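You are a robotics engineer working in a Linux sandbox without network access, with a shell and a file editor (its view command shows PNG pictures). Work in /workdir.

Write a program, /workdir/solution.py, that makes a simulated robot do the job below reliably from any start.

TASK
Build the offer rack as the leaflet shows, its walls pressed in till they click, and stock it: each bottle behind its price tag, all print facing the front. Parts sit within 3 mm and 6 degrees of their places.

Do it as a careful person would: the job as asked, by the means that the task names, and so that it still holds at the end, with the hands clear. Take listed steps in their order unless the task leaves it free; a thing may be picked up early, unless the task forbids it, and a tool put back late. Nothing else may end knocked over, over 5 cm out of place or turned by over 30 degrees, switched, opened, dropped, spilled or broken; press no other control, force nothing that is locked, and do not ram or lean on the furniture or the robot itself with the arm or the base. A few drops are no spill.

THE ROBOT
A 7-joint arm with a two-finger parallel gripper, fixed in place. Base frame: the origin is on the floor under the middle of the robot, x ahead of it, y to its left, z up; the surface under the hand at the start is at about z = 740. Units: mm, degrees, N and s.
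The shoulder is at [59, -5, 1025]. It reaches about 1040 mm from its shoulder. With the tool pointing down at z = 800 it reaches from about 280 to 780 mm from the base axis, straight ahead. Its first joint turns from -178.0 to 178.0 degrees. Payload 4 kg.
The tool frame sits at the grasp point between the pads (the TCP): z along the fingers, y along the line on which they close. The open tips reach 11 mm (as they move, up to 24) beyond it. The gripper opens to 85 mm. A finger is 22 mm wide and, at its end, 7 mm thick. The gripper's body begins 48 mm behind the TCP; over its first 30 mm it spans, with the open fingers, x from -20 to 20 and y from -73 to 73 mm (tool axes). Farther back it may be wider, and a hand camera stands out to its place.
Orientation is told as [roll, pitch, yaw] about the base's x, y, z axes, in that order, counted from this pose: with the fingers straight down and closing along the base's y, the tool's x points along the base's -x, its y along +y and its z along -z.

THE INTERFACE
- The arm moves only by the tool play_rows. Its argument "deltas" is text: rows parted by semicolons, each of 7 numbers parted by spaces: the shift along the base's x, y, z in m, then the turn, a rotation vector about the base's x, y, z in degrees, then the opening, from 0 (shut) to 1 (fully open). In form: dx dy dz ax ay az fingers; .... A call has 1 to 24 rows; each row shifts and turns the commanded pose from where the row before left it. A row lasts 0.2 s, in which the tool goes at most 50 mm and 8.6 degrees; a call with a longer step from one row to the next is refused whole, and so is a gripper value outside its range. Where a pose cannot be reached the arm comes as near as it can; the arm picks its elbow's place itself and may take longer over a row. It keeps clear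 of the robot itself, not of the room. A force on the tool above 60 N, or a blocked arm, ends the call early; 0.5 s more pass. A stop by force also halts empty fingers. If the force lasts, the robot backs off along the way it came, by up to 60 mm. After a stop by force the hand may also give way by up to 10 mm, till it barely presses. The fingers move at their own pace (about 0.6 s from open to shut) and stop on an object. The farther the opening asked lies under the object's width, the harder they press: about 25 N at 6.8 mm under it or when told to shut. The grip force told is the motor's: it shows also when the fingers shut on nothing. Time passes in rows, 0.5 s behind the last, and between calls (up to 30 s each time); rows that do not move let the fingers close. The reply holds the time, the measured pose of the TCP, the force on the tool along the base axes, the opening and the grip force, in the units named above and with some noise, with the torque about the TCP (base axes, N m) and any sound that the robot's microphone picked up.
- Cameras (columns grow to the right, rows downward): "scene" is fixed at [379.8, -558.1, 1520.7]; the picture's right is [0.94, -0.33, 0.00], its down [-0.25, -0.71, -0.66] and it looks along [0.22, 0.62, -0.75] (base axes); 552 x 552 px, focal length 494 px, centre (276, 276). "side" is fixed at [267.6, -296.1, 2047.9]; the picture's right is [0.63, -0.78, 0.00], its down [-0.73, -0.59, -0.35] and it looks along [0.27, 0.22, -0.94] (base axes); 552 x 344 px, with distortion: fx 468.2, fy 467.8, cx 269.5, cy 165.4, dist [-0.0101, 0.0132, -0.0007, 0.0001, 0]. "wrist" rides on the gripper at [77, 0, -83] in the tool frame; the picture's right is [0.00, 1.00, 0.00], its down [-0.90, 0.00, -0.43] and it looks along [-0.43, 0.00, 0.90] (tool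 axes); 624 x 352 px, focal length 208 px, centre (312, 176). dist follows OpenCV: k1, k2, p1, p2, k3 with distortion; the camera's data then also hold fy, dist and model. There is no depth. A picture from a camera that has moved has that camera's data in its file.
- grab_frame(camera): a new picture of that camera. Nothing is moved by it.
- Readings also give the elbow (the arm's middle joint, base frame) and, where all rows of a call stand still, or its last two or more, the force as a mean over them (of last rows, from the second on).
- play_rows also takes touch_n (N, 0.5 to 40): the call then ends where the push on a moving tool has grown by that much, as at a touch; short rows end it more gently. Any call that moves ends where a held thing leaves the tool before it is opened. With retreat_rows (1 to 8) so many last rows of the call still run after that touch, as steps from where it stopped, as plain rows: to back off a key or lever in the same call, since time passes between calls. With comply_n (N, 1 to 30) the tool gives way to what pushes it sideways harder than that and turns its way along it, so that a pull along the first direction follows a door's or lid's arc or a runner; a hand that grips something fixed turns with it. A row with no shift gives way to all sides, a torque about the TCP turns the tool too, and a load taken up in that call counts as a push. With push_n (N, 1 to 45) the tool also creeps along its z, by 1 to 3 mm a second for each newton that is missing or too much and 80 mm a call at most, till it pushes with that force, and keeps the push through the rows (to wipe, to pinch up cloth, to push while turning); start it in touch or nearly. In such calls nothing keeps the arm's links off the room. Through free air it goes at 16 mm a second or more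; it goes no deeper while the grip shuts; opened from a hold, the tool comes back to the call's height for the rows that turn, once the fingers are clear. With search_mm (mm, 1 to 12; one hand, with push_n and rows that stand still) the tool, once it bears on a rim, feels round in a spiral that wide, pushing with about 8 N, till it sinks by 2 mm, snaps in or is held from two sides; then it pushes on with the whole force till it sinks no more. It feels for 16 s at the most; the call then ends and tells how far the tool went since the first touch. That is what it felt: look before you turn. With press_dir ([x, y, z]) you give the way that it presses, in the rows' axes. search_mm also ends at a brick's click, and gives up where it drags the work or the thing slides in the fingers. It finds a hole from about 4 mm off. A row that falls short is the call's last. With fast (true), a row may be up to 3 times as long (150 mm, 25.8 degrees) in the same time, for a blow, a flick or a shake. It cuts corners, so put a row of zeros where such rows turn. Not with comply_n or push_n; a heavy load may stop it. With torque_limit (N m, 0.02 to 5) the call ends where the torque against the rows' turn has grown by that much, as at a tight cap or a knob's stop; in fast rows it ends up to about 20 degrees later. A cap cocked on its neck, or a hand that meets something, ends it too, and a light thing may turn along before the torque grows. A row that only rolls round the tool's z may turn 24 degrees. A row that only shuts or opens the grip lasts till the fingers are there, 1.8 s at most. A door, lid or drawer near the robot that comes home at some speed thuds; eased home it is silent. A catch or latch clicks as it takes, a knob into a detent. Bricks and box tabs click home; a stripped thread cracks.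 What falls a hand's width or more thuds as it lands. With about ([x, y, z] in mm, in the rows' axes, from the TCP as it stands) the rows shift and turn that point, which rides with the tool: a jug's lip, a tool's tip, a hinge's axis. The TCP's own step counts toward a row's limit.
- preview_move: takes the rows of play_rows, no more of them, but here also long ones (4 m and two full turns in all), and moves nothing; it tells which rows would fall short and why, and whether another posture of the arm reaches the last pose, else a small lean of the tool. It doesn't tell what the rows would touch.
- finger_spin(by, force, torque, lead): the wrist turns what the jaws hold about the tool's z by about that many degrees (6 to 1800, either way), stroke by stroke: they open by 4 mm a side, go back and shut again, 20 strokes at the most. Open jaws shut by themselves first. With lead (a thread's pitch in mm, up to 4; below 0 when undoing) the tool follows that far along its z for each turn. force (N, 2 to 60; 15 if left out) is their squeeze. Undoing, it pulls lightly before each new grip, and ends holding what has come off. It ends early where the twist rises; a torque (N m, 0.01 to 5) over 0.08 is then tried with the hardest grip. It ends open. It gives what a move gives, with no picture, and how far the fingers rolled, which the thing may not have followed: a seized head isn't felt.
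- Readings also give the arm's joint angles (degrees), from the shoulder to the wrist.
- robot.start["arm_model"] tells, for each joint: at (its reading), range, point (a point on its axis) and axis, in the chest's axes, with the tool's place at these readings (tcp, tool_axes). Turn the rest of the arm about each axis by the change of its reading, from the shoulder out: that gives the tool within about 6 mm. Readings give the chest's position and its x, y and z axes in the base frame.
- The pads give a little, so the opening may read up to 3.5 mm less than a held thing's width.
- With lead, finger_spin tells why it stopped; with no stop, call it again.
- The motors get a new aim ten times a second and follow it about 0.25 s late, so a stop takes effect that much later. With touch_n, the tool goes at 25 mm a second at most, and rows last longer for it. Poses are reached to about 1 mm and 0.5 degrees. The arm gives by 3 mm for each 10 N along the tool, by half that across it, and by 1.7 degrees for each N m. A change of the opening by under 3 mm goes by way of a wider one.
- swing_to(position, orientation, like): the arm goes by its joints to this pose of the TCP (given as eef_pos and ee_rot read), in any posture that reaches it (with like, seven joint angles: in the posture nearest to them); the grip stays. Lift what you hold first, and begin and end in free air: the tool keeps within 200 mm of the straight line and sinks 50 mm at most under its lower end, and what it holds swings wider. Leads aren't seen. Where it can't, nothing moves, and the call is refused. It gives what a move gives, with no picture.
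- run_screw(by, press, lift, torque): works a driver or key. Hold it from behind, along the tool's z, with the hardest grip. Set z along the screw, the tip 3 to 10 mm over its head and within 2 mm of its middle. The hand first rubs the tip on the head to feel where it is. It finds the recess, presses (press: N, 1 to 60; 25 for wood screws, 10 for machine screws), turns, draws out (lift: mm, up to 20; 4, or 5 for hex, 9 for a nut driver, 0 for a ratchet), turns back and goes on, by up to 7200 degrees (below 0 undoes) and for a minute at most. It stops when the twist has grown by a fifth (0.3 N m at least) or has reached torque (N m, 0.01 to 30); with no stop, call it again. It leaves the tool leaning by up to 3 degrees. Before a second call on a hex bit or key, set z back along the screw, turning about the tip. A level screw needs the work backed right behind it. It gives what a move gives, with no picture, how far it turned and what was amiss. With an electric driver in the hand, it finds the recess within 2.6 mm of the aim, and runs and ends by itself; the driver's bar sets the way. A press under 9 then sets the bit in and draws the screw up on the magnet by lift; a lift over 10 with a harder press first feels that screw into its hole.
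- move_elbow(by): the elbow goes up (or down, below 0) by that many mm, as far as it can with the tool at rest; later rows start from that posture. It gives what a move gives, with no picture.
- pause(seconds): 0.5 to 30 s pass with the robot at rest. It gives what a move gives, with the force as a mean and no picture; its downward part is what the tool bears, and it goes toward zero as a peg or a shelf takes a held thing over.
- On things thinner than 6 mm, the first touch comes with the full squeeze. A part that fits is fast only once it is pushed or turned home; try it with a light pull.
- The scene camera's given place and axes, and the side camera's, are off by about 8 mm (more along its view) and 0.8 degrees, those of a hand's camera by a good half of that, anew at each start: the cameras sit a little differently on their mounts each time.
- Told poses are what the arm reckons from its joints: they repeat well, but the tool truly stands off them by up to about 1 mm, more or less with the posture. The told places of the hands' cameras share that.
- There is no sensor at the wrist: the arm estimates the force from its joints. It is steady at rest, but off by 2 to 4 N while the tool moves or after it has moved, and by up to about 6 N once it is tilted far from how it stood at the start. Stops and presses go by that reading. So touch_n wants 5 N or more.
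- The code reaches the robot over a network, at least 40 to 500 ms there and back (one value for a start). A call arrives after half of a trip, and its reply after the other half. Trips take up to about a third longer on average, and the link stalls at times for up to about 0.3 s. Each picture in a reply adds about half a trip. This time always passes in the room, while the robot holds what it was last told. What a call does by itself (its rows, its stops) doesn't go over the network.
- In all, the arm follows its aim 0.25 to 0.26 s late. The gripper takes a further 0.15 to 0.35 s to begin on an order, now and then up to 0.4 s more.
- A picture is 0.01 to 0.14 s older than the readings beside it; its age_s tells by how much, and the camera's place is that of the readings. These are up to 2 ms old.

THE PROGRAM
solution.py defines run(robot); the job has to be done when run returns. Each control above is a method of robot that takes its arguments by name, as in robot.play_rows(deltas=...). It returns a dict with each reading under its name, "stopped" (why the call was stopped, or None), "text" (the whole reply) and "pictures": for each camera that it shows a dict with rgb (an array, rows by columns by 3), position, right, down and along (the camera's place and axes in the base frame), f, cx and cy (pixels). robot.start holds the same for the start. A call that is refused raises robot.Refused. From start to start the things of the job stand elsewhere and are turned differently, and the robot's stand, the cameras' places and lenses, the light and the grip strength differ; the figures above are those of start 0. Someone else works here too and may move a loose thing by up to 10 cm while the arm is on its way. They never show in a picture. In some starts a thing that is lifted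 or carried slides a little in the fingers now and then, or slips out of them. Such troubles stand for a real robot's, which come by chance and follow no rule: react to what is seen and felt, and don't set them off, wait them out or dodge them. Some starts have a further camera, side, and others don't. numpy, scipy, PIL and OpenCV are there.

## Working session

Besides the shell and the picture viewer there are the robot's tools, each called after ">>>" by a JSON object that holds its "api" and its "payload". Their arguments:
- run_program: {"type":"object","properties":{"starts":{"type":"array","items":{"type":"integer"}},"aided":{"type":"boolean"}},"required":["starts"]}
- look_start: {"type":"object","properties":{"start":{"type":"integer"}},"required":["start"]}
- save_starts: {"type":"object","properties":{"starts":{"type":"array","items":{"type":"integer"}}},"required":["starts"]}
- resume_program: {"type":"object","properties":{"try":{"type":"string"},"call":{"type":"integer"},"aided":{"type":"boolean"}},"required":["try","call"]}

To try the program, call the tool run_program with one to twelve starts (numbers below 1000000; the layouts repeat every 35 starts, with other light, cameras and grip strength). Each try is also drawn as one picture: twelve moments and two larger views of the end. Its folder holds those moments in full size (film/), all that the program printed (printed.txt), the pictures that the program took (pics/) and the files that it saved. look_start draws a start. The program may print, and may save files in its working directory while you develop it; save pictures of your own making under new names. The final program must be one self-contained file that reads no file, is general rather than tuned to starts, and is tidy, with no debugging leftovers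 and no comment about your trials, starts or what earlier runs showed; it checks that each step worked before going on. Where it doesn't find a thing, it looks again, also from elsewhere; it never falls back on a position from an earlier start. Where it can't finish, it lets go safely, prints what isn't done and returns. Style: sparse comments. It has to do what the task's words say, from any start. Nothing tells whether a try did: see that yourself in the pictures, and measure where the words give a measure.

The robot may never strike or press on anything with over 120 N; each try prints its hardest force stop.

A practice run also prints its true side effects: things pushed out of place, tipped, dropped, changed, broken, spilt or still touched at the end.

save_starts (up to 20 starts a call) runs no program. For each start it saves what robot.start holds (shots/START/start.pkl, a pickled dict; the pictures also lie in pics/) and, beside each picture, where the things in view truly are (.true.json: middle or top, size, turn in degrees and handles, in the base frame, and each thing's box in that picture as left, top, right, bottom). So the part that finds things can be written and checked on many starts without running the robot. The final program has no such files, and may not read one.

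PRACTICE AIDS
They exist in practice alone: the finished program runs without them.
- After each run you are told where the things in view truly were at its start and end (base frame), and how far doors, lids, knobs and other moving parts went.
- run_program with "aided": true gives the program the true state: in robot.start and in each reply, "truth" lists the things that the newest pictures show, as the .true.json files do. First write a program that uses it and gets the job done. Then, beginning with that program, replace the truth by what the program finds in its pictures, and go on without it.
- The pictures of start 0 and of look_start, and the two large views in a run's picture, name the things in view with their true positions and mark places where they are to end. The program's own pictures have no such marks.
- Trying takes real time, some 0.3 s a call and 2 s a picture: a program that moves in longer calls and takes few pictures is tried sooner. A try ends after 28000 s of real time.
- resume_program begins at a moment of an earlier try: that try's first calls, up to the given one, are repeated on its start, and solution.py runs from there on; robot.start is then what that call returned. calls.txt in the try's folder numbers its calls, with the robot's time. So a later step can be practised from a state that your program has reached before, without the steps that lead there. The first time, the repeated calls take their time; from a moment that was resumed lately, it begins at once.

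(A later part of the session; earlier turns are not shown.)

```bash
cd /workdir && cat src/b_shapes.py
```

```text
# ---------------------------------------------------------------- the parts
# A part's frame stands under its middle, with x along its length and the print facing -y.

WOOD, FLOOR, WHITE, RED, BLUE, DARK, PURPLE, YELLOW, OTHER = range(9)
FOOT = 10.0
PLINTH_TOP = 22.0
BESIDE_CAP = 36.0
LEAST_BITE = 12.0


class Shape:
    period, edge_step, creases_show, clicks = 360, 4.0, False, False

    def paint(self, points):
        return np.full(len(points), self.colour)

    def rests(self):
        """The ways in which it can stand or lie on a level surface."""
        return HERE,

    def lines(self):
        for solid in self.solids:
            yield from solid.creases()

    def distance(self, points):
        return np.min([solid.distance(points) for solid in self.solids], 0)

    def gap(self, skin):
        """The room between the shape and another thing's skin; below 0 by as much as they reach into each other."""
        return self.distance(skin).min()

    @cached_property
    def corners(self):
        return np.vstack([solid.corners for solid in self.solids])

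    @cached_property
    def patches(self):
        """Points spread over the surface, in no order, with their outward areas and their paint."""
        facets = np.vstack([solid.corners[solid.hull.simplices] for solid in self.solids])
        normals = np.vstack([solid.hull.equations[:, :3] for solid in self.solids])
        areas = np.linalg.norm(np.cross(facets[:, 1] - facets[:, 0], facets[:, 2] - facets[:, 0]), axis=1) / 2
        k = np.arange(1, 521)
        facet = np.searchsorted(np.cumsum(areas), k * 0.819173 % 1 * areas.sum())
        a, b = np.sqrt(k * 0.671044 % 1), k * 0.549700 % 1
        points = np.einsum("ij,jik->jk", np.array([1 - a, a * b, a * (1 - b)]), facets[facet])
        plain = (self.distance(points + 0.3 * normals[facet]) > 0) & (self.paint(points) != OTHER)
        return points[plain], normals[facet[plain]] * areas.sum() / len(k), self.paint(points[plain])

    @cached_property
    def area(self):
        return np.linalg.norm(self.patches[1], axis=1).sum()

    @cached_property
    def edges(self):
        """Points along the edges, each with the edge's direction and the normals on its two sides."""
        found = []
        for start, end, a, b in self.lines():
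            steps = max(1, round(np.linalg.norm(end - start) / self.edge_step))
            found += [(start + (k + 0.5) / steps * (end - start), unit(end - start), a, b) for k in range(steps)]
        return np.array(found).transpose(1, 0, 2)


class Plate(Shape):
    """A wall or a price tag: a thin plate on a wider foot."""

    def __init__(self, name, colour, length, height, thick, foot, bite, chamfer=0, panel=None):
        self.name, self.colour, self.panel = name, colour, panel
        self.length, self.height, self.thick, self.foot, self.bite = length, height, thick, foot, bite
        self.period = 360 if panel else 180
        self.clicks = length > 100
        self.radius = length / 2
        self.edge_step = min(length / 20, 4.0)
        self.width = thick
        self.open_gap, self.lift = 22, 62 if chamfer else 42
        self.release_gap = 14 if self.clicks else 8
        outline = (self.radius, FOOT), (self.radius, height - chamfer), (self.radius - chamfer, height)
        self.solids = (Solid((sx * x, sy * thick / 2, z) for (x, z), sx, sy in product(outline, (-1, 1), (-1, 1))),
                       box((-foot[0] / 2, -foot[1] / 2, 0), (foot[0] / 2, foot[1] / 2, FOOT + 0.2)))
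        face = sheet((-length / 2, 0, FOOT), (length, 0, 0), (0, 0, height - FOOT), 6)
        face = face[length / 2 - abs(face[:, 0]) + height - face[:, 2] >= chamfer - 1]
        top = sheet((-foot[0] / 2, -foot[1] / 2, FOOT), (foot[0], 0, 0), (0, foot[1], 0), 8)
        side = np.array([0, thick / 2, 0])
        self.skin = np.vstack([face + side, face - side, top, top * (1, 1, 0)])

    def paint(self, points):
        colour, top = self.panel or (self.colour, 0)
        x, y, z = points.T
        printed = (y < 0.1 - self.thick / 2) & (z > FOOT + 1) & (abs(x) < self.radius - 1)
        title = printed & (abs(x) < 0.65 * self.radius) & (z < self.height - 1) & bool(self.panel)
        return np.where(printed & (z < top), colour, np.where(title, OTHER, self.colour))

    def gap(self, skin):
        x, y, z = skin.T
        close = y[(abs(x) < self.radius - 10) & (z > FOOT) & (z < self.height - 8) & (abs(y) < 12)]
        through = min(close.max(initial=0), -close.min(initial=0))
        return -through if through else super().gap(skin)

    def rests(self):
        tilt = 90 + np.degrees(np.arctan2((self.foot[1] - self.thick) / 2, self.height - FOOT))
        lying = Pose(np.array([0, self.height / 2, self.foot[1] / 2 + 1]), rot(0, tilt))
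        return (HERE, lying, lying @ HALF_TURN)[:3 if self.panel else 2]

    def holds(self):
        """Tool poses in the part's frame, each with a measure of how poor a hold it is."""
        offsets = (0, -12, 12, -25, 25, -38, 38) if self.clicks else (0, -10, 10)
        for flip, tilt, x, shallow in product((0, 180), range(-64, 65, 8), offsets, (False, True)):
            if abs(x) > self.foot[0] / 2 - 9 or shallow and tilt not in (0, -16, 16, -32, 32):
                continue
            R = rot(1, tilt) @ rot(2, flip) @ TOOL_DOWN
            tip = np.array([x + 9 * R[0, 2], 0, self.height - (LEAST_BITE if shallow else self.bite) + 11 * abs(R[2, 0])])
            tool = Pose(tip - tip_reach(self.thick) * R[:, 2], R)
            if hand_clearance(tool, self.open_gap, self.skin, first=4) > 6:
                yield tool, (tilt / 26) ** 2 + (x / 22) ** 2 + 25 * shallow

    def foot_holds(self):
        """Holds across the height of the foot for a plate that lies, each with a measure of how poor it is."""
        end = min(self.foot[0] / 2 + 2, BESIDE_CAP)
        for side, x, flip, skew in product((1, -1), (end, -end), (0, 180), (0, 20, -20) if self.length > 120 else (0,)):
            R = rot(2, skew) @ rot(0, -90 * side) @ rot(2, flip) @ TOOL_DOWN
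            tip = np.array([x, side * (self.thick / 2 + 11 * abs(R[0, 2])), FOOT / 2])
            yield Pose(tip - tip_reach(FOOT) * R[:, 2], R), abs(skew) / 8


class Bottle(Shape):
    height, radius = 85.0, 24.5
    width, open_gap, release_gap, lift, bite = 40, 60, 47, 94, 18
    body = (23.5, 0), (24.5, 3), (24.5, 62), (23, 65), (19, 67)
    cap = (19.2, 67), (19.2, 85)
    solids = tuple(Solid(np.vstack([ring(r, z) for r, z in profile])) for profile in (body, cap))
    skin = np.vstack([ring(24.5, z, 24) for z in range(0, 61, 10)] + [ring(r, z, 24) for r, z in (*cap, (20, 76), (10, 85))])

    def __init__(self, name, colour, title):
        self.name, self.colour = name, colour
        # The label's light print: from and to which angle and height, and how light.
        self.blocks = ((-title, title, 40, 52, 0.9), (-46, 46, 28, 36, 0.6), (-32, 32, 19, 24, 0.5),
                       (-160, -75, 19, 51, 0.2), (71, 119, 19, 51, 0.2), (129, 176, 17, 41, 1.0))

    def rests(self):
        lying = Pose(np.array([0, self.height / 2, self.radius]), rot(0, 90))
        return HERE, lying

    def paint(self, points):
        bands = np.array([WHITE, YELLOW, self.colour, WHITE, YELLOW, self.colour])
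        return bands[np.searchsorted((5, 15, 55, 67.5, 74), points[:, 2])]

    def holds(self):
        """The hand always leans: square to the bottle, it may drag that aside as it opens."""
        for turn, tilt in product(range(0, 360, 15), filter(None, range(-50, 91, 10))):
            R = rot(2, turn) @ rot(1, tilt) @ TOOL_DOWN
            higher = 2 * abs(R[2, 0])
            tool = Pose((78 + higher) * UP - (tip_reach(self.width) - 11 + higher) * R[:, 2], R)
            yield tool, min((tilt / 20) ** 2, abs(tilt) / 14)


class Plinth(Shape):
    name, colour, edge_step, creases_show = "plinth", WHITE, 7.0, True
    size, height, radius = (152.0, 172.0), PLINTH_TOP, 115.0
    pockets = ((0, 63.5, 111.2, 23.2), (0, -48, 111.2, 13.2),
               (-59, 7.5, 13.2, 77.4), (0, 7.5, 13.2, 77.4), (59, 7.5, 13.2, 77.4),
               (-29.5, -69.2, 41.2, 13.2), (29.5, -69.2, 41.2, 13.2))
    solids = box((-76, -86, 0), (76, 86, PLINTH_TOP)),
    skin = sheet((-76, -86, PLINTH_TOP), (152, 0, 0), (0, 172, 0), 8)

    def over_pocket(self, points, margin=0):
        return np.any([(abs(points[:, :2] - (x, y)) < np.divide(size, 2) + margin).all(1) for x, y, *size in self.pockets], 0)

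    def gap(self, skin):
        gaps = self.distance(skin)
        return np.minimum(gaps + FOOT * self.over_pocket(skin, 4), np.maximum(gaps, 0)).min()

    def lines(self):
        yield from super().lines()
        for x, y, width, depth in self.pockets:
            corners = (-1, -1), (1, -1), (1, 1), (-1, 1)
            rim = np.array([(x + a * width / 2, y + b * depth / 2, PLINTH_TOP) for a, b in corners])
            for start, end in zip(rim, np.roll(rim, 1, 0)):
                yield start, end, UP, UP


class Rack(Shape):
    """The plinth together with what has been put on it."""
    name, colour, edge_step = "rack", WHITE, 7.0
    height, radius, skin = Plinth.height, Plinth.radius, Plinth.skin

    def __init__(self, parts):
        parts = Thing(PLINTH, HERE, HERE), *parts
        self.pieces = [(part.shape, part.place, solid) for part in parts for solid in part.shape.solids]
        self.solids = [Solid(place.apply(solid.corners)) for _, place, solid in self.pieces]

    def paint(self, points):
        """White counts on the plinth alone: in shade, the header's panel looks like wood."""
        nearest = np.argmin([solid.distance(points) for solid in self.solids], 0)
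        paint = np.choose(nearest, [shape.paint(place.local(points)) for shape, place, _ in self.pieces])
        return np.where((paint == WHITE) & (nearest > 0), OTHER, paint)


class Leaflet(Shape):
    """The leaning board on its base sheet; its frame stands under the middle of its lower edge."""
    name, colour, edge_step = "leaflet", WHITE, 10.0
    height, radius = 265.0, 250.0
    solids = (Solid((x, y, z) for x in (-210, 210) for y, z in ((0, 2), (4, 0), (152, 265), (156, 263))),
              box((-210, 2, 0), (210, 190, 3)))
    skin = np.vstack([sheet((-210, 0, 0), (420, 0, 0), (0, 152, 265), 10),
                      sheet((-210, 190, 0), (420, 0, 0), (0, -38, 265), 20)])


class Table(Shape):
    name, colour = "table", WOOD

    def __init__(self, outline):
        self.solids = Solid(np.vstack([outline - 0.5 * UP, outline - 20 * UP])),
        self.outline = cv2.convexHull(outline[:, :2].astype(np.float32))[:, 0]

    def inland(self, point):
        """How far the point lies within the edge."""
        return cv2.pointPolygonTest(self.outline, point[:2].tolist(), True)


PLINTH, LEAFLET = Plinth(), Leaflet()
HEADER = Plate("header board", RED, 128, 188, 3, (110, 22), bite=42, panel=(WHITE, 132))
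FENCE = Plate("front fence", BLUE, 128, 44, 4, (110, 12), bite=28)
DIVIDER = Plate("divider", DARK, 105, 56, 4, (76.4, 12), bite=33, chamfer=16)
IRON_TAG = Plate("iron price tag", RED, 54, 36, 3, (40, 12), bite=21, panel=(YELLOW, 26.5))
LUTEIN_TAG = Plate("lutein price tag", PURPLE, 54, 36, 3, (40, 12), bite=21, panel=(YELLOW, 26.5))
IRON, LUTEIN = Bottle("iron bottle", RED, 26), Bottle("lutein bottle", PURPLE, 38)

# The leaflet's steps, each with its place in the plinth's frame.
SEAT = PLINTH_TOP - FOOT
STEPS = (
    (HEADER, flat(0, 63.5, 0, SEAT)),
    (FENCE, flat(0, -48, 0, SEAT)),
    (DIVIDER, flat(0, 7.5, 90, SEAT)),
    (DIVIDER, flat(-59, 7.5, 90, SEAT)),
    (DIVIDER, flat(59, 7.5, 90, SEAT)),
    (IRON_TAG, flat(-29.5, -69.2, 0, SEAT)),
    (LUTEIN_TAG, flat(29.5, -69.2, 0, SEAT)),
    (IRON, flat(-29.5, 34.5, 0, PLINTH_TOP)),
    (IRON, flat(-29.5, -19.5, 0, PLINTH_TOP)),
    (LUTEIN, flat(29.5, 34.5, 0, PLINTH_TOP)),
    (LUTEIN, flat(29.5, -19.5, 0, PLINTH_TOP)),
)
HALF_TURN = flat(0, 0, 180, 0)

# The shifts and turns, along the base's axes, in which a pose may be unknown.
LEVEL, FREE = np.array([1, 1, 0, 0, 0, 1.0]), np.ones(6)


@dataclass(eq=False)
class Thing:
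    shape: Shape
    pose: Pose
    place: Pose = None
    askew: bool = False

    @property
    def skin(self):
        return self.pose.apply(self.shape.skin)

    @property
    def upright(self):
        return not self.askew and bool(self.pose.R[2, 2] > 0.99)

    @property
    def freedom(self):
        round_about = isinstance(self.shape, Bottle) and self.upright
        return FREE if self.askew else LEVEL * (1, 1, 1, 1, 1, not round_about)

    @property
    def middle(self):
        return self.pose.apply(self.shape.height / 2 * UP)

    def tumbled(self, R):
        """The thing turned about its middle, in its own axes."""
        middle = self.shape.height / 2 * UP
        return Thing(self.shape, self.pose @ Pose(middle - R @ middle, R), askew=True)

    def levelled(self):
        """The thing as it would be if it had sunk into each of its rests on the table."""
        for rest in self.shape.rests():
            axis = 0 if rest is HERE else 2
            level = Thing(self.shape, flat(0, 0, bearing(self.pose.R[:, axis]) - bearing(rest.R[:, axis])) @ rest)
            yield replace(level, pose=level.pose.shifted((self.middle - level.middle) * (1, 1, 0)))


def ways(shape, pose):
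    """The poses that look the same as this one."""
    return [pose, pose @ HALF_TURN] if shape.period == 180 else [pose]


@lru_cache(maxsize=None)
def holds(shape):
    return sorted(shape.holds(), key=lambda hold: hold[1])
```

```bash
cd /workdir && sed -n 1,330p src/e_plan.py
```

```text
# ---------------------------------------------------------------- planning

HOVER = 42.0
SAG = 14.0
FOOT_GAP = 24.0
JOINT_SWEEP = np.array([1, 1, 0.7, 0.7, 0.4, 0.4, 0.2])
DRAWN_IN = (13, 0, 88, 0, 79)
EASY_REACH = 560.0
HOPELESS = 40.0


def strain(tool, gap, obstacles, lift=HOVER):
    """How hard it is for the hand to come down to this pose (inf: it cannot)."""
    cost, _ = posture(tool, tool.raised(lift))
    if not np.isfinite(cost) or hand_bottom(tool, gap) < TABLE + 5 or hand_bottom(tool, gap, first=4) < TABLE + 16:
        return np.inf
    fingers, body = hand_clearance(tool, gap, obstacles), hand_clearance(tool, gap, obstacles, first=3)
    if fingers < 1 or body < 4:
        return np.inf
    return cost + 4 * max(0, 1 - fingers / 9) ** 2 + 12 * max(0, 1 - body / 24) ** 2


def backed(tool, by):
    return tool.shifted(-by * tool.R[:, 2])


def nearby(points, pose, radius=420):
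    return points[np.hypot(*(points[:, :2] - pose.p[:2]).T) < radius]


@dataclass(frozen=True, eq=False)
class Pick:
    cost: float
    hold: Pose = None
    entry: Pose = None
    closing: Pose = None
    gap: float = 0.0
    width: float = None

    @property
    def by_foot(self):
        return self.width == FOOT


@dataclass(frozen=True, eq=False)
class Move:
    cost: float
    pick: Pick = None
    goal: Pose = None
    pedestal: Thing = None
    place: Pose = None
    nudge: bool = False
    stroke: np.ndarray = None


def tipped(pivot, angle):
    R = rot(0, angle)
    return Pose(pivot - R @ pivot, R)


def plan_pick(part, hold, obstacles):
    """A plate out of upright reach is met with a leaning hand and tipped into line with it."""
    shape, tool = part.shape, part.pose @ hold
    best = Pick(strain(tool, shape.open_gap, obstacles), hold, tool, tool, shape.open_gap)
    for aside in (0, -1.2, 1.2, -2.4, 2.4):
        if best.cost > 4 + aside ** 2:
            entry, gap = tool.shifted(aside * tool.R[:, 1]), shape.release_gap + 2
            best = min(best, Pick(strain(entry, gap, obstacles) + 2 + aside ** 2 / 2, hold, entry, entry, gap), key=COST)
    can_tip = part.upright and min(abs(part.pose.p[2] - TABLE - level) for level in (0, PLINTH_TOP)) < 5
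    if best.cost <= 4 or isinstance(shape, Bottle) or not can_tip:
        return best
    toward = np.sign(part.pose.local(SHOULDER)[1])
    pinch = (shape.height - shape.bite / 2) * UP
    for lean in (10, 18, 26, 34, 42, -10, -18, -26, -34):
        cost = 2.5 + (lean / 17) ** 2
        if cost >= best.cost:
            continue
        angle = -toward * lean
        entry = part.pose @ tipped(pinch, angle) @ hold
        gap = shape.thick + 15 + shape.bite * np.tan(np.radians(abs(lean)))
        cost += strain(entry, gap, obstacles)
        edge = np.array([0, -np.sign(angle) * shape.foot[1] / 2, 0])
        for pivot, extra in ((edge, 0), (pinch, 2)):
            if cost + extra < best.cost:
                leaning = part.pose @ tipped(pivot, angle)
                closing = leaning @ hold
                room = cKDTree(obstacles[obstacles[:, 2] > part.pose.p[2] + 1]).query(leaning.apply(shape.skin))[0].min()
                if room > 9 and np.isfinite(strain(closing, gap, obstacles)):
                    best = Pick(cost + extra, hold, entry, closing, gap)
    return best


def best_move(shape, part, goals, at_start, at_goal, shunned=()):
    """The cheapest direct move that is unlike the shunned ones; with no part, only the goal's end counts."""
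    best = Move(np.inf)
    for (hold, cost), goal in product(holds(shape), goals):
        if cost >= best.cost:
            break
        if not any(goal is move.goal and hold.near(move.pick.hold, np.inf, 35) for move in shunned):
            cost += strain(goal @ hold, shape.release_gap, at_goal, shape.lift)
            if cost < best.cost:
                pick = plan_pick(part, hold, at_start) if part else Pick(0, hold)
                best = min(best, Move(cost + pick.cost, pick, goal), key=COST)
    return best


def waiting_pose(world, shape, goal):
    """Where the hand arrives over the rack: a bottle a little before its place, clear of the header board."""
    front = -world.plinth.pose.R[:, 1] * (shape.lift > HOVER)
    poses = [goal.raised(shape.lift).shifted(distance * front) for distance in (22, 14, 7, 0)]
    return next((pose for pose in poses if posture(goal, pose)[0] < posture(goal)[0] + 6), poses[-1])


def low_move(world, part, goals, at_start, at_goal):
    """The easiest direct move, or one nearly as easy if only that lets the part be carried low."""
    moves = []
    for _ in range(6):
        moves.append(move := best_move(part.shape, part, goals, at_start, at_goal, moves))
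        if move.cost >= moves[0].cost + 4:
            break
        start, goal = move.pick.closing, move.goal @ move.pick.hold
        lifted, waiting = start.raised(HOVER), waiting_pose(world, part.shape, goal)
        route = Route(world, part.shape.width, part, move.pick.hold)
        if route.carry(lifted, posture(lifted, start)[1][0], waiting, posture(waiting, goal)[1][0]):
            return move
    return moves[0]


def failures(world, part, tool):
    """How often a pose like this one has failed to move the part."""
    return sum(np.linalg.norm(middle - part.middle) < 12 and backed(tool, 25).near(backed(other, 25), 15, 360)
               for middle, other in world.fumbles)


def picks(world, part):
    """The ways in which a part can be taken where it is, easiest first."""
    near, options = nearby(world.obstacles(part), part.pose), []
    for hold, cost in holds(part.shape):
        if (part.pose @ hold).R[2, 2] < -0.4:
            pick = plan_pick(part, hold, near)
            options.append(replace(pick, cost=cost + pick.cost))
    for hold, cost in part.shape.foot_holds() if isinstance(part.shape, Plate) else ():
        tool = part.pose @ hold
        if tool.R[2, 2] < -0.5:
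            options.append(Pick(cost + strain(tool.raised(4), FOOT_GAP, near), hold, tool, tool, FOOT_GAP, FOOT))
    options = [replace(pick, cost=pick.cost + 9 * failures(world, part, pick.entry))
               for pick in options if np.isfinite(pick.cost)]
    return sorted((pick for pick in options if part.upright or np.isfinite(posture(backed(pick.entry, HOVER))[0])), key=COST)


def free_spots(world, part):
    """Bare places on the table with room for the part, some way apart, easiest to reach first."""
    spots = world.bare_table(part.shape.radius + 6)
    spots = spots[cKDTree(world.obstacles(part)[:, :2]).query(spots)[0] > part.shape.radius + 12]
    spots = spots[np.argsort(abs(np.hypot(*spots.T) - EASY_REACH) + 0.6 * np.hypot(*(spots - part.pose.p[:2]).T))]
    while len(spots):
        yield spots[0]
        spots = spots[np.hypot(*(spots - spots[0]).T) > 45]


def rest_for(world, part, hold, then=None, drawback=lambda spot: 0, attitude=HERE):
    """The cost and pose of standing a part in this hold on the table, to be taken by the hold `then`."""
    shape, obstacles, best = part.shape, world.obstacles(part), (np.inf, None)
    spots = ((drawback(spot), spot) for spot in free_spots(world, part))
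    for k, (extra, spot) in enumerate(islice((option for option in spots if np.isfinite(option[0])), 35)):
        near = nearby(obstacles, flat(*spot, 0))
        for rest in (flat(*spot, yaw) @ attitude for yaw in range(0, 360, 20)):
            cost = extra + strain(rest @ hold, shape.open_gap, near)
            if then and cost < best[0]:
                cost += strain(rest @ then, shape.open_gap, near)
            if cost < best[0] and world.in_working_space(backed(rest @ hold, HAND).p):
                best = cost, rest
        if best[0] < 0.4 * (k + 1):
            break
    return best


def perch(world, part, hold, bottle, spot):
    """The cost and pose of standing a plate that is held by its foot on the cap of a bottle at this spot."""
    near, best = nearby(world.obstacles(part, bottle), flat(*spot, 0)), (np.inf, None)
    above_cap = cKDTree(near[near[:, 2] > TABLE + Bottle.height + 3])
    x = hold.apply(tip_reach(FOOT) * UP)[0]
    for yaw in range(0, 360, 10):
        rest = flat(*spot, yaw, TABLE + Bottle.height) @ flat(np.sign(x) * BESIDE_CAP - x, 0, 0, 0)
        level = rest @ hold
        cost = posture(level, level.raised(30), backed(level, 40))[0]
        if cost < best[0] and world.in_working_space(backed(level, HAND).p):
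            room = min(hand_clearance(level, FOOT_GAP, near), hand_clearance(backed(level, 40), FOOT_GAP, near),
                       above_cap.query(rest.apply(part.shape.skin))[0].min())
            cost += 12 * max(0, 1 - room / 24) ** 2
            if room > 5 and cost < best[0]:
                best = cost, rest
    return best


def plan_standing(world, part, then=None, **options):
    """Stand a part on bare table. A lying plate is held by its foot, so it goes onto a cap, with room for a level hand."""
    best, tilts = Move(np.inf), set()
    for pick in picks(world, part):
        tilt = round(pick.hold.R[2, 0], 1)
        if pick.by_foot and pick.cost < best.cost:
            for bottle in world.pedestals:
                cost, rest = perch(world, part, pick.hold, bottle, bottle.pose.p[:2])
                best = min(best, Move(pick.cost + cost, pick, rest, bottle), key=COST)
        elif pick.cost < best.cost and tilt not in tilts and len(tilts) < 5:
            tilts.add(tilt)
            cost, rest = rest_for(world, part, pick.hold, then, **options)
            best = min(best, Move(pick.cost + cost, pick, rest), key=COST)
    return best


def plan_laying(world, part):
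    """A bottle on its cap is taken round its body and laid down in the open, where the cap can be got at."""
    obstacles, width, options = world.obstacles(part), 2 * Bottle.radius, []
    others = cKDTree(obstacles[:, :2])
    for turn in range(0, 360, 15):
        R = rot(2, turn) @ rot(1, 135) @ TOOL_DOWN
        hold = Pose(22 * UP - (tip_reach(width) - 11) * R[:, 2], R)
        tool, gap = part.pose @ hold, width + 16
        cost = strain(tool, gap, obstacles) + posture(backed(tool, HOVER))[0] + 9 * failures(world, part, tool)
        options.append((cost, Pick(cost, hold, tool, tool, gap, width), turn))
    _, pick, turn = min(options, key=FIRST)
    cost, rest = rest_for(world, part, pick.hold, attitude=part.shape.rests()[1] @ flat(0, 0, 90 - turn, 0),
                          drawback=lambda spot: 0 if others.query(spot)[0] > 70 < world.table.shape.inland(spot) else np.inf)
    return Move(pick.cost + cost, pick, rest) if np.isfinite(pick.cost + cost) else Move(np.inf)


def pulls(world, part):
    """Shifts that crowd a lying part no more than it is, those into the open first. Crosswise, a bottle rolls a little way."""
    skin, obstacles, rolls = part.skin[::2], world.obstacles(part), isinstance(part.shape, Bottle)
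    level = (obstacles[:, 2] > skin[:, 2].min() + 3) & (obstacles[:, 2] < skin[:, 2].max() + 14)
    others, table = cKDTree(obstacles[level, :2]), cKDTree(world.bare_table(20))
    before, off_table = others.query(skin[:, :2])[0], table.query(part.middle[:2])[0]
    options = []
    for heading in range(0, 360, 90 if rolls else 20):
        across = rolls and heading % 180 > 0
        # Down a steep slope, the fingertips slide off.
        steep = min(max(0, -part.pose.R[2, 2] * np.cos(np.radians(heading)) - 0.1), 0.1)
        for distance in range(10, 21 if across else 250, 10):
            shift = rot(2, bearing(part.pose.R[:, 2]) + heading) @ (distance, 0, 0)
            gaps, middle = others.query((skin + shift)[:, :2])[0], (part.middle + shift)[:2]
            crowded = (gaps < 7).sum() > 1.2 * (before < 7).sum() or ((gaps < 3.5) & (before > 12)).any()
            if crowded or table.query(middle)[0] > max(off_table, 10):
                break
            if distance % (20 if across else 40) == 0:
                cost = distance / 80 + abs(np.hypot(*middle) - EASY_REACH) / 70 - min(gaps.min(), 60) / 20
                options.append((cost + 40 * steep, shift, across))
    return [option[1:] for option in sorted(options, key=FIRST)]


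def presses(part):
    """Poses in which the shut fingertips hover just over a lying part, each with a measure of how poor it is."""
    shape = part.shape
    spots = product((0, -0.5, 0.5) if shape.clicks else (0,), (0.5, 0.3, 0.7))
    for (x, z), lean, heading, roll in product(spots, (0, 22, 42), range(0, 360, 45), (0, 90, 180, 270)):
        if lean or not roll:
            R = rot(2, bearing(part.pose.R[:, 2]) + heading) @ rot(1, lean) @ rot(2, roll) @ TOOL_DOWN
            top = part.pose.apply(np.array([x * shape.radius, 0, z * shape.height])) + (shape.width / 2 + 10) * UP
            tool = Pose(top - tip_reach(0) * R[:, 2], R)
            yield tool.raised(top[2] - hand_bottom(tool, 0)), (lean / 25) ** 2 + abs(x) + 3 * abs(z - 0.5)


def plan_drag(world, part):
    """Pull a lying part along under the shut fingertips, if possible to where it is easily taken."""
    here, near, best = part.pose, nearby(world.obstacles(part), part.pose, 600), Move(np.inf)
    tools = [(cost + strain(tool, 0, near) + 6 * failures(world, part, tool), tool) for tool, cost in presses(part)]
    tools = [option for option in sorted(tools, key=FIRST)[:30] if np.isfinite(option[0])]
    for rank, (shift, rolls) in enumerate(pulls(world, part)[:16] if tools else ()):
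        if rank / 2 + tools[0][0] >= best.cost:
            break
        lead, stroke = -shift / 2 * rolls, shift * (1 + rolls)
        way = np.linspace(lead, lead + stroke, int(np.linalg.norm(stroke) / 20) + 1)
        cost, tool = min(((cost + 3 * np.mean([strain(tool.shifted(point), 0, near) for point in way])
                           + posture(tool.shifted(way[0]), tool.shifted(way[-1]))[0], tool)
                          for cost, tool in tools), key=FIRST)
        cost += 8 * failures(world, part, here.shifted(shift))
        part.pose = here.shifted(shift)
        cost = (cost + rank) / 2 + min([pick.cost for pick in picks(world, part)] + [HOPELESS])
        best = min(best, Move(cost, Pick(0, entry=tool.shifted(lead)), part.pose, stroke=stroke), key=COST)
        part.pose = here
    return best


def plan_move(world, part, place):
    """Straight to the place, or first to where it can be taken in a better hold."""
    shape, obstacles = part.shape, world.obstacles(part)
    if isinstance(shape, Bottle) and part.pose.R[2, 2] < -0.8:
        return plan_laying(world, part)
    almost = world.place_near(part, 13, 20)
    goals = [world.plinth.pose @ way for way in ([almost] if almost else ways(shape, place))]
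    at_start, at_goal = nearby(obstacles, part.pose), nearby(obstacles, goals[0])
    if part.upright or almost:
        move = best_move(shape, part, goals, at_start, at_goal) if almost else low_move(world, part, goals, at_start, at_goal)
        move = replace(move, place=move.goal and world.plinth.pose.inverse() @ move.goal, nudge=bool(almost))
        if move.cost < 6 or almost and move.pick:
            return move
    put = best_move(shape, None, goals, None, at_goal)
    stand = plan_standing(world, part, put.pick and put.pick.hold)
    if part.upright:
        return min(move, replace(stand, cost=stand.cost + put.cost + 5), key=COST)
    if min((pick.cost for pick in picks(world, part)), default=np.inf) < 9:
        return stand
    drag = plan_drag(world, part)
    return drag if drag.cost + 4 < stand.cost else stand


def clearings(world, part):
    """Other things whose move may let the hand get on with this part, each with the planner of that move."""
    outline = cKDTree(part.skin[:, :2])

    def gap(thing):
        return outline.query(thing.skin[:, :2])[0].min()

    def crowding(spot):
        return 0 if outline.query(spot)[0] > 175 else np.inf

    for pick in [pick for pick in picks(world, part) if pick.by_foot][:1]:
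        for bottle in world.pedestals:
            yield bottle, partial(plan_standing, world, bottle,
                                  drawback=lambda spot: crowding(spot) + perch(world, part, pick.hold, bottle, spot)[0])
    for thing in sorted(world.loose, key=gap):
        if thing is not part and gap(thing) < 110:
            planner = partial(plan_standing, drawback=crowding) if thing.upright else plan_drag
            yield thing, partial(planner, world, thing)


def placing_costs(world, plinth):
    """How hard each step is with the plinth at this pose."""
```

```bash
cd /workdir && sed -n 330,800p src/e_plan.py
```

```text
    """How hard each step is with the plinth at this pose."""
    around = nearby(world.obstacles(world.plinth, *world.seated), plinth)
    rack = plinth.apply(PLINTH.skin)
    for shape, place in STEPS:
        if not world.part_at(place):
            yield best_move(shape, None, ways(shape, plinth @ place), None, np.vstack([around, rack])).cost
        rack = np.vstack([rack, (plinth @ place).apply(shape.skin)])


def plinth_holds(world):
    """Holds with one fingertip in the middle pocket and one in a side pocket, or on a wall."""
    if not world.seated:
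        for x, flip, tilt in product((-29.5, 29.5), (90, 270), (0, 10, -10)):
            R = rot(0, tilt) @ rot(2, flip) @ TOOL_DOWN
            tip = np.array([x, 7.5, PLINTH_TOP - 6.5 + 11 * abs(R[1, 2])])
            yield Pose(tip - tip_reach(46) * R[:, 2], R), 51.5, 46, (tilt / 10) ** 2
    for wall in world.seated:
        if wall.shape in (FENCE, DIVIDER):
            for hold, cost in holds(wall.shape)[:30]:
                yield wall.place @ hold, wall.shape.open_gap, wall.shape.thick, cost


def plan_shift(world):
    """(hold, gap, width, pose) to slide the plinth to if some place is beyond reach, else None."""
    here = world.plinth.pose
    if max(placing_costs(world, here), default=0) < 11:
        return None
    obstacles = world.obstacles(world.plinth, *world.seated)
    tree, table = cKDTree(obstacles[:, :2]), cKDTree(world.bare_table(4))
    room = min(14.0, tree.query(here.apply(PLINTH.skin)[:, :2])[0].min() - 1)
    inward = bearing(SHOULDER - here.p)
    grips = list(plinth_holds(world))
    for reach in (44, 75, 110):
        best = (np.inf, None)
        for heading, turn in product((0, 35, -35, 65, -65), (0, 22, -22)):
            step = np.r_[rot(2, inward + heading) @ (reach, 0, 0), 0, 0, turn]
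            way = np.vstack([here.stepped(step * t).apply(PLINTH.skin)[:, :2] for t in (0.3, 0.6, 1)])
            there = here.stepped(step)
            outline = there.apply(PLINTH.skin)
            fresh = box_distance_each(here.local(outline)) > 15
            if tree.query(way)[0].min() < room or table.query(outline[fresh, :2])[0].max(initial=0) > 18:
                continue
            grip_cost, grip = min(
                ((cost + strain(here @ hold, gap, obstacles) + strain(there @ hold, gap, obstacles),
                  (hold, gap, width)) for hold, gap, width, cost in grips),
                key=FIRST, default=(np.inf, None))
            total = grip_cost + abs(turn) / 8
            for cost in placing_costs(world, there):
                total += cost if cost < 11 else np.inf
                if total >= best[0]:
                    break
            if total < best[0]:
                best = (total, grip + (there,))
        if best[1]:
            return best[1]
    return None


def box_distance_each(points):
    return np.hypot(*np.maximum(abs(points[:, :2]) - np.divide(PLINTH.size, 2), 0).T)


def sight(tool, points, normals, blockers):
    """How well the wrist camera sees each of these points of a surface."""
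    camera = tool @ CAMERA
    x, y, depth = camera.local(points).T
    clear = (abs(x) < 1.3 * depth) & (-0.75 * depth < y) & (y < 0.08 * depth)
    for thing in blockers:
        eye = thing.pose.local(camera.p)
        rays = thing.pose.local(points) - eye
        for solid in thing.shape.solids:
            clear &= solid.hit(eye, rays) > 0.98
    return clear * np.maximum(dot(normals, unit(camera.p - points)), 0) * np.minimum(200 / depth, 1.1) ** 2


def viewpoints(world, thing, near):
    """Free poses, if possible like the pose `near`, of which each adds most to what is seen of the thing."""
    shape, obstacles = thing.shape, nearby(world.obstacles(), thing.pose, 600)
    points, areas, paints = (part[:150] for part in shape.patches)
    weights = np.ones(len(points))
    if isinstance(shape, Bottle) and world.over_rack(thing.middle):
        weights += 6 * (paints == shape.colour) * (points[:, 2] < 55) * (points[:, 1] < -14)
    points, normals = thing.pose.apply(points), unit(areas) @ thing.pose.R.T
    blockers = [other for other in world.others(thing)
                if np.linalg.norm(other.middle - thing.middle) < 170 + other.shape.radius]
    q_near = posture(near)[1][0]
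    outward = rot(2, bearing(thing.middle))
    level = rot(2, bearing(-near.R[:, 0])) @ TOOL_DOWN
    leans = [outward @ rot(1, lean) @ outward.T for lean in (0, -22, 18)]
    turns = [near.R] + [lean @ rot(2, turn) @ level for lean in leans for turn in range(0, 360, 45)]
    offsets = (35, 75, 110), (35, -75, 110), (25, 120, 90), (25, -120, 90), (35, 0, 120), (-15, 60, 130), (-15, -60, 130)
    options = []
    for R, offset, further in product(turns, offsets, (0, 65)):
        tool = Pose(thing.middle - R @ np.add(offset, (0, 0, further + max(0, shape.height / 2 - 35))), R)
        q, cost = postures(tool)
        options.append(((cost + abs(q - q_near) @ JOINT_SWEEP / 25).min(), tool))
    options.sort(key=FIRST)
    free = ((cost, tool) for cost, tool in options if cost < 16 and hand_bottom(tool, 85) > TABLE + 50
            and hand_clearance(tool, 85, obstacles) > 22)
    options = [(cost, tool, sight(tool, points, normals, blockers)) for cost, tool in islice(free, 120)]
    seen = np.zeros(len(points))
    while options:
        gains = [np.average(np.sqrt(seen + more), weights=weights) - 0.022 * cost for cost, _, more in options]
        _, tool, more = options[np.argmax(gains)]
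        seen += more
        options = [option for option in options if np.linalg.norm((option[1] @ CAMERA).p - (tool @ CAMERA).p) > 70]
        yield tool


class Route:
    """Finds a clear way for the hand and what it holds, with room for that to sag in the fingers."""

    def __init__(self, world, gap, part=None, hold=None):
        self.obstacles, self.table, self.gap, self.part = world.obstacles(part), world.table, gap, part
        self.tree = cKDTree(self.obstacles)
        self.load = np.zeros((0, 3))
        if part:
            skin = part.shape.skin
            self.load = hold.local(np.vstack([skin, skin[skin[:, 2] < 12] - SAG * UP]))[::3]

    def danger(self, tool):
        """How bad it would be to lose the part here: the higher, the farther it goes, and maybe off the table."""
        height, inland = self.bottom(tool) - TABLE + SAG, self.table.shape.inland(tool.apply(self.load.mean(0)))
        spread = 55 + 0.1 * height if isinstance(self.part.shape, Bottle) else 18 + 0.2 * height
        return height / HOVER + 25 * np.exp(min(-inland / spread, 0.7))

    def bottom(self, tool):
        return tool.apply(self.load)[:, 2].min(initial=hand_bottom(tool, self.gap))

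    def clearance(self, tool):
        load = self.tree.query(tool.apply(self.load), distance_upper_bound=60)[0].min(initial=60)
        return min(load, hand_clearance(tool, self.gap, self.obstacles), self.bottom(tool) - TABLE)

    def clear(self, tools, margin):
        """The margin holds throughout, save where an end of the way is itself tighter."""
        run = np.cumsum([0] + [np.linalg.norm(a.p - b.p) for a, b in zip(tools, tools[1:])])
        need = np.minimum(0.6 * self.clearance(tools[0]) + 0.15 * np.maximum(run - 40, 0), margin)
        need = np.minimum(0.6 * self.clearance(tools[-1]) + 0.15 * np.maximum(run[-1] - run - 40, 0), need)
        coarse_first = sorted(range(len(tools)), key=lambda k: -(k & -k))
        return all(self.clearance(tools[k]) >= need[k] for k in coarse_first)

    def line_clear(self, a, b, margin=12):
        step = a.step_to(b)
        samples = int(np.linalg.norm(step[:3]) / 12 + np.linalg.norm(step[3:]) / 5) + 2
        return self.clear([a.stepped(step * t) for t in np.linspace(0, 1, samples)], margin)

    def exits(self, tool):
        """Ways from this pose into open air, shortest first; each is a list of poses."""
        frame = 38 * rot(2, bearing(tool.p - SHOULDER))
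        tight, limit = min(14.0, 0.85 * self.clearance(tool)), np.nan_to_num(posture(tool)[0], posinf=8) + 7
        lean = np.cross(tool.R[:, 2], -UP)
        order = count()
        queue, seen = [(0.0, next(order), (0, 0, 0, 0), [])], set()
        while queue and len(seen) < 900:
            cost, _, cell, way = heappop(queue)
            if cell in seen:
                continue
            pose = tool.stepped(np.r_[frame @ cell[:3], 8 * cell[3] * unit(lean)])
            if way and (posture(*way[1:][-1:], pose)[0] > limit or self.clearance(pose) < tight):
                seen.add(cell)
                continue
            if way and not self.line_clear(way[-1], pose):
                continue
            seen.add(cell)
            way = way + [pose]
            if self.bottom(pose) > TABLE + 108 and self.clearance(pose) > 16:
                yield way
            for step in product((-1, 0, 1), (-1, 0, 1), (0, 1), range(1 + (8 * cell[3] + 5 < tool.lean))):
                length = np.hypot(*step[:2]) + 0.35 * step[2] + 1.5 * step[3]
                heappush(queue, (cost + length, next(order), tuple(np.add(cell, step)), way))

    def shortened(self, way):
        far = next((k for k in range(len(way) - 1, 1, -1) if self.line_clear(way[0], way[k])), 1)
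        return way[:1] + (self.shortened(way[far:]) if len(way) > 1 else [])

    def lifts(self, tools, shifts):
        """By how much each tool, at each shift, must rise to pass over all. Near the way's ends less margin will do."""
        top = np.zeros(GROUND.shape[:2], np.float32)
        np.maximum.at(top, cells_under(self.obstacles), self.obstacles[:, 2])
        discs = (cv2.getStructuringElement(cv2.MORPH_ELLIPSE, (2 * n + 1,) * 2) for n in (1, 2, 3, 4))
        floors = np.array([cv2.dilate(top, disc) + len(disc) * CELL / 2 for disc in discs]).clip(TABLE + HOVER - SAG)
        ends = [(end.p, 0.8 * self.clearance(end)) for end in (tools[0], tools[-1])]
        body = np.vstack([self.load, hand_points(self.gap)])
        for tool in tools:
            margin = np.min([tight + 0.15 * np.hypot(*(tool.p + shifts - p)[:, :2].T) for p, tight in ends], 0)
            points = tool.apply(body) + shifts[:, None]
            grade = np.clip(margin // CELL - 1, 0, 3).astype(int)[:, None]
            yield (floors[(grade, *cells_under(points))] - points[..., 2]).max(1)

    def skim(self, spine, awkward):
        """The risk and the poses of a way beside this one that keeps low, round things rather than over them."""
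        start, goal = spine[0], spine[-1]
        shifts = np.arange(-6, 7)[:, None] * 26 * unit(np.cross(UP, goal.p - start.p))
        first, last = (0, 6), (len(spine) - 1, 6)
        lifts = np.array(list(self.lifts(spine, shifts)))
        lifts[first] = lifts[last] = 0
        limit = min(max(awkward(start), awkward(goal)), 12) + 5
        queue, ways = [(0.0, first, None)], {None: []}
        while queue and last not in ways:
            cost, cell, before = heappop(queue)
            if cell in ways:
                continue
            pose = spine[cell[0]].shifted(shifts[cell[1]]).raised(lifts[cell])
            way = ways[before] + [pose]
            z = max(pose.p[2] for pose in way[-2:])
            if any(awkward(pose.raised(z - pose.p[2]) if z > pose.p[2] + 2 else pose) > limit for pose in way[-2:]):
                continue
            ways[cell] = way
            risk = self.danger(pose)
            for step in (1, -1), (1, 0), (1, 1), (0, -1), (0, 1):
                to = cell[0] + step[0], cell[1] + step[1]
                if to[0] < len(spine) and 0 <= to[1] < len(shifts):
                    climb = abs(spine[to[0]].p[2] + lifts[to] - pose.p[2])
                    heappush(queue, (cost + risk * np.hypot(*step) + climb / 12, to, cell))
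        if last in ways:
            heights = maximum_filter1d([pose.p[2] for pose in ways[last]], 3)
            way = [start, *(pose.raised(z - pose.p[2]) for pose, z in zip(ways[last], heights)), goal]
            if all(awkward(b) < limit + 3 and self.line_clear(a, b) for a, b in pairwise(way)):
                return cost, way[1:]
        return np.inf, None

    def carry(self, start, q_start, goal, q_goal):
        """A low way for the held part, with the wrist turning early or late; or None."""
        def awkward(pose):
            """Rows leave the elbow to the robot, so the way must suit it upright."""
            return postures(pose)[1][len(SWIVELS) * (q_start[5] < 0)]

        spines = []
        for share in (0.05, 0.45, 0.9):
            turned = np.r_[(q_start + share * (q_goal - q_start))[:6], q_goal[6]]
            qs = *sweep(q_start, turned)[1:], *sweep(turned, q_goal)[1:-1]
            spines.append([start, *(forward(q)[0] for q in qs), goal])
        return min((self.skim(spine, awkward) for spine in spines), key=FIRST)[1]

    def swing_clear(self, qa, qb):
        tools = [forward(q)[0] for q in sweep(qa, qb)]
        return min(map(self.bottom, tools)) > TABLE + 100 and self.clear(tools, 32)

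    def find(self, start, q_start, goal, q_goal):
        """(poses to rise by, joint angles to swing through, poses to come down by), as low as is safe."""
        outs, ins = self.exits(start), self.exits(goal)
        out, into = next(outs, None), next(ins, None)
        for height in (0, 140, 175, 210, 245, 280):
            while out and self.bottom(out[-1]) < TABLE + height:
                out = next(outs, None)
            while into and self.bottom(into[-1]) < TABLE + height:
                into = next(ins, None)
            if not out or not into:
                break
            path = [nearest_posture(out[-1], q_start) if out[1:] else q_start, nearest_posture(into[-1], q_goal)]
            if self.swing_clear(*path):
                return self.shortened(out), path, self.shortened(into)[::-1]
        ends = [self.draw_in(start, q_start), self.draw_in(goal, q_goal)]
        if None in ends or not self.swing_clear(ends[0][2], ends[1][2]):
            return None
        return ends[0][0], [*ends[0][1:], *ends[1][:0:-1]], ends[1][0][::-1]

    def draw_in(self, tool, like):
        """A way out and on to a posture high up near the robot."""
        for way in islice(self.exits(tool), 150):
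            q = nearest_posture(way[-1], like) if way[1:] else like
            hub = np.r_[q[0], DRAWN_IN, q[6]]
            if self.swing_clear(q, hub):
                return self.shortened(way), q, hub
        return None


def sweep(qa, qb):
    return np.linspace(qa, qb, int(abs(qb - qa) @ JOINT_SWEEP / 2.5) + 3)


def nearest_posture(tool, like):
    q, cost = postures(tool)
    return q[np.argmin(abs(q - like).sum(1) + np.where(np.isfinite(cost), cost, 1e4))]
```

```bash
cd /workdir && grep -n -B14 -A14 " pop" runs/026_start277/log.txt | cut -c1-230; tail -5 runs/026_start277/log.txt | cut -c1-400; cat src/c_kin.py
```

```text
659-478 t1149.2 follow<approach<stand {'touch_n': 5} [484.0, 104.1, 851.2] [89.9, -0.3, -29.9] F[3.0, -4.3, 2.7] g10.1/26.4 q[-24, 72, 8, 124, -90, 98, -74]  
660-479 t1151.6 follow<approach<stand {'touch_n': 5} [483.6, 104.5, 829.6] [89.9, -0.3, -29.9] F[3.0, -5.6, 4.8] g10.1/26.6 q[-25, 76, 8, 122, -91, 98, -73]  stopped in row 8: touch; the commanded pose now lies on the row's line, 
661-480 t1153.1 grip<let_go<stand  [483.6, 104.4, 829.5] [89.9, -0.3, -29.9] F[3.5, -5.3, 3.7] g22.6/0.0 q[-25, 76, 8, 122, -91, 98, -73]  
662-481 t1154.7 follow<withdraw<let_go<stand  [462.7, 67.8, 829.0] [89.9, -0.3, -29.9] F[2.5, -5.3, 3.4] g22.6/0.0 q[-31, 76, 10, 121, -84, 98, -72]  
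663-482 t1156.7 follow<go<travel<travel  [493.6, 25.8, 963.9] [89.7, -0.3, -29.9] F[1.6, -5.5, 2.4] g22.6/0.0 q[-32, 53, 13, 121, -81, 101, -94]  
664-483 t1158.5 grip<views_from<examine  [493.7, 25.8, 963.1] [89.9, -0.3, -29.9] F[2.6, -5.1, 2.1] g85.0/0.1 q[-32, 54, 13, 121, -81, 101, -94]  
665-484 PIC
666-485 t1161.1 follow<go<rise<travel  [493.2, 26.4, 1115.1] [89.7, -0.3, -29.9] F[3.1, -4.8, 3.1] g85.0/0.0 q[-30, 30, 15, 120, -82, 103, -118]  
667-486 t1166.3 swing<travel<travel<views_from<examine  [520.8, 191.1, 1053.7] [12.6, -13.3, 148.7] F[-0.7, -0.3, -2.2] g85.0/0.0 q[21, 42, 0, 47, -3, 110, -51]  
668-487 t1168.0 follow<go<travel<travel  [555.9, 205.5, 940.2] [12.4, -13.2, 148.7] F[-0.8, -0.3, -2.5] g85.0/0.1 q[21, 50, 0, 51, -3, 97, -51]  
669-488 PIC
670-# confirm 2 lutein price tag at [516, 116, 843] e[-0.7, 0.8, 0.0] yaw 0.3 tilt 0/0
671-# examined 2 lutein price tag at [516, 116, 843] e[-0.7, 0.8, 0.0] yaw 0.3 tilt 0/0
672-489 t1173.1 grip<take<perform  [555.8, 203.5, 940.1] [12.5, -13.1, 148.6] F[-1.3, -3.5, -2.3] g22.6/1.7 q[21, 50, 0, 51, -3, 97, -50]  
673:490 t1174.7 follow<go<rise<travel  [556.1, 206.2, 1015.7] [12.2, -13.1, 148.7] F[-0.2, -0.8, -3.2] g22.2/0.0 q[21, 49, 0, 40, -3, 109, -51] pop 
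674-491 t1177.4 swing<travel<travel<take  [526.8, 109.9, 982.5] [0.2, -8.1, 150.2] F[0.7, 0.9, -1.9] g22.2/0.0 q[9, 31, -1, 78, -5, 78, -38]  
675-492 t1178.8 follow<go<travel<travel  [526.7, 110.2, 907.4] [0.2, -8.1, 150.2] F[-0.2, -0.2, -0.5] g22.2/0.1 q[10, 35, -1, 85, -5, 67, -38]  
676-493 PIC
677-# confirm 3 lutein price tag at [516, 116, 843] e[-0.5, 0.9, 0.0] yaw -0.2 tilt 0/0
678-494 t1180.5 follow<go<take  [526.6, 110.1, 907.5] [0.2, -8.1, 149.7] F[0.4, 0.3, -0.7] g22.2/0.0 q[10, 35, -1, 85, -5, 66, -38]  
679-495 t1182.8 follow<approach<take {'touch_n': 9} [527.2, 110.1, 879.7] [0.2, -8.1, 149.7] F[0.0, -0.5, -1.6] g22.2/0.0 q[10, 37, -1, 87, -5, 62, -38]  
680-496 t1184.4 follow<approach<take {'touch_n': 9} [526.8, 109.0, 865.0] [0.2, -8.1, 149.7] F[0.0, 0.6, -2.2] g22.2/0.1 q[9, 38, -1, 88, -5, 60, -37]  
681-497 t1185.9 grip<take<perform  [526.7, 109.1, 864.8] [0.2, -8.1, 149.7] F[-0.4, 0.8, -1.9] g10.5/0.1 q[9, 38, -1, 88, -5, 60, -37]  
682-498 t1187.3 grip<take<perform  [526.7, 109.1, 864.8] [0.2, -8.1, 149.7] F[-0.6, 0.7, -1.8] g2.7/22.8 q[9, 38, -1, 88, -5, 60, -37]  
683-# took lutein price tag lean 8 cost 0.4 gap 22 foot False tipped False
684-499 t1189.0 follow<withdraw<perform<advance  [526.6, 109.4, 907.4] [0.2, -8.0, 149.7] F[0.9, -0.9, -1.0] g2.7/21.7 q[10, 35, 0, 85, -5, 66, -38]  
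685-500 t1195.7 follow<travel<travel<carry_to  [464.9, 283.1, 831.3] [-0.5, -7.9, 174.1] F[1.2, -1.0, -1.2] g2.7/21.6 q[27, 42, -7, 87, -1, 57, -38]  
686-501 t1198.5 follow<travel<travel<carry_to  [562.5, 333.2, 832.8] [0.1, -7.9, -179.6] F[0.1, -0.9, -1.3] g2.7/21.9 q[29, 56, -7, 56, 1, 74, -33]  
687-502 t1199.5 follow<go<travel<travel  [562.4, 333.2, 833.0] [0.1, -7.9, -179.6] F[1.1, -0.5, -1.4] g2.7/22.0 q[29, 56, -7, 56, 1, 74, -33]  
# confirm 2 lutein bottle at [550, 284, 804] e[-0.7, 1.2, -0.5] yaw 0.2 tilt 0/0
# examined 2 lutein bottle at [550, 284, 804] e[-0.7, 1.2, -0.5] yaw 0.2 tilt 0/0
# ACCEPT 10 6 True off [0.1, -1.5, -0.0] -0.2 true ([-0.5, -0.5, 0.5], 0, 0)
747 t1844.7 swing<travel<travel<run<run  [430.4, 131.9, 1060.5] [0.1, -0.1, -11.2] F[0.5, 0.2, -1.4] g85.0/0.0 q[16, 12, -4, 90, 1, 78, 149]  
748 PIC


# ---------------------------------------------------------------- arm and hand model

SHOULDER = np.array([60.0, 0.0, 1024.7])
UPPER_ARM, FOREARM, HAND = 420.8, 314.4, 309.5
CAMERA = Pose(np.array([77.0, 0, -83]), rot(1, -25.5) @ rot(2, 90))
JOINT_LIMITS = np.array([175, 126, 175, 145, 175, 117, 175.0])
JOINT_COMFORT = np.array([20, 20, 20, 8, 20, 14, 20.0])
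SWIVELS = np.array([0, 12, -12, 25, -25, 38, -38, 52, -52, 66, -66.0])


def forward(q):
    """Tool pose and elbow place at the joint angles q."""
    upper = rot(2, q[0]) @ rot(1, q[1])
    fore = upper @ rot(2, -q[2]) @ rot(1, q[3])
    tool = fore @ rot(2, -q[4]) @ rot(1, q[5]) @ rot(2, 180 - q[6])
    elbow = SHOULDER + UPPER_ARM * upper[:, 2]
    return Pose(elbow + FOREARM * fore[:, 2] + HAND * tool[:, 2], tool), elbow


@lru_cache(maxsize=256)
def postures(pose):
    """Joint angles for each elbow swivel and wrist side, and how awkward they are (inf: out of range)."""
    reach = pose.p - HAND * pose.R[:, 2] - SHOULDER
    span = np.linalg.norm(reach)
    if not 200 < span < UPPER_ARM + FOREARM - 4:
        return np.zeros((2 * len(SWIVELS), 7)), np.full(2 * len(SWIVELS), np.inf)
    line = reach / span
    side = unit(np.cross(UP, line))
    along = (span ** 2 + UPPER_ARM ** 2 - FOREARM ** 2) / (2 * span)
    a = np.radians(SWIVELS)[:, None]
    elbow = along * line + np.sqrt(UPPER_ARM ** 2 - along ** 2) * (np.cos(a) * np.cross(line, side) + np.sin(a) * side)

    def aim(v):
        return np.degrees([np.arctan2(v[:, 1], v[:, 0]), np.arccos(np.clip(unit(v)[:, 2], -1, 1))])

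    q1, q2 = aim(elbow)
    frame = rot(2, q1) @ rot(1, q2)
    q3, q4 = aim(np.einsum("nij,ni->nj", frame, reach - elbow))
    frame = frame @ rot(2, q3) @ rot(1, q4)
    q5, q6 = aim(pose.R[:, 2] @ frame)
    frame = frame @ rot(2, q5) @ rot(1, q6)
    q7, _ = aim(pose.R[:, 0] @ frame)
    q = np.r_[np.c_[q1, q2, -q3, q4, -q5, q6, wrap(180 - q7)], np.c_[q1, q2, -q3, q4, wrap(180 - q5), -q6, wrap(-q7)]]
    room, bend = JOINT_LIMITS - abs(q), abs(q[:, 5])
    cost = (np.tile(SWIVELS, 2) / 45) ** 2 + 4 * (np.maximum(0, 1 - room / JOINT_COMFORT) ** 2).sum(1)
    cost += 4 * np.maximum(0, 1 - bend / 30) ** 2 + 4 * np.maximum(0, 1 - q[:, 3] / 35) ** 2
    cost += (q[:, 4] / 120) ** 4 + 1.5 * (q[:, 5] < 0)
    return q, np.where((room.min(1) > 3) & (bend > 8), cost, np.inf)


def posture(*poses):
    """One elbow place that serves all the poses: (awkwardness, joint angles for each)."""
    qs, costs = map(np.array, zip(*map(postures, poses)))
    cost = costs.max(0)
    cost[abs(np.diff(qs, axis=0)).max((0, 2), initial=0) > 60] = np.inf
    best = cost.argmin()
    return cost[best], qs[:, best]


def tip_reach(gap):
    return 24 - 57.15 * (1 - np.sqrt(1 - ((gap / 2 - 5) / 57.15) ** 2))


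def hand_boxes(gap):
    """Boxes (low corner, high corner) in the tool frame; y stands for both sides."""
    tip, g = tip_reach(gap), gap / 2
    return np.array([
        [(-11, g, tip - 10), (11, g + 7.5, tip)],
        [(-11, g, tip - 38), (11, g + 13, tip - 10)],
        [(-15, g, tip - 52), (15, g + 30, tip - 38)],
        [(-20, 6, -58), (20, min(g + 43, 74), tip - 50)],
        [(-20, 0, -95), (20, 74, -58)],
        [(-20, 0, -105), (20, 43, -48)],
        [(-38, 0, -270), (38, 38, -103)],
        [(-59, 0, -123), (-30, 20, -84)],
        [(35, 0, -128), (102, 17, -83)],
        [(30, 0, -170), (82, 47, -143)],
        [(-48, 0, -355), (48, 48, -262)],
    ])


def hand_points(gap):
    half = np.vstack([np.array(list(product(*(np.linspace(a, b, int((b - a) / 16) + 2) for a, b in zip(*corners)))))
                      for corners in hand_boxes(gap)])
    return np.vstack([half, half * (1, -1, 1)])


def box_distance(boxes, points):
    outside = np.maximum(np.maximum(boxes[:, :1] - points, points - boxes[:, 1:]), 0)
    return np.sqrt((outside ** 2).sum(2).min(initial=1e6))


def hand_clearance(tool, gap, points, first=0):
    """Least distance from the hand to the points; far ones count as 60 mm."""
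    p = tool.local(points)
    p[:, 1] = abs(p[:, 1])
    near = (p[:, 1] < 135) & (abs(p[:, 0] - 20) < 145) & (p[:, 2] < 85)
    return min(60.0, box_distance(hand_boxes(gap)[first:], p[near]))


def hand_bottom(tool, gap, first=0):
    boxes, up = hand_boxes(gap)[first:], tool.R[2]
    lowest = np.minimum(boxes[:, 0] * up, boxes[:, 1] * up)
    lowest[:, 1] = -boxes[:, 1, 1] * abs(up[1])
    return tool.p[2] + lowest.sum(1).min()
```

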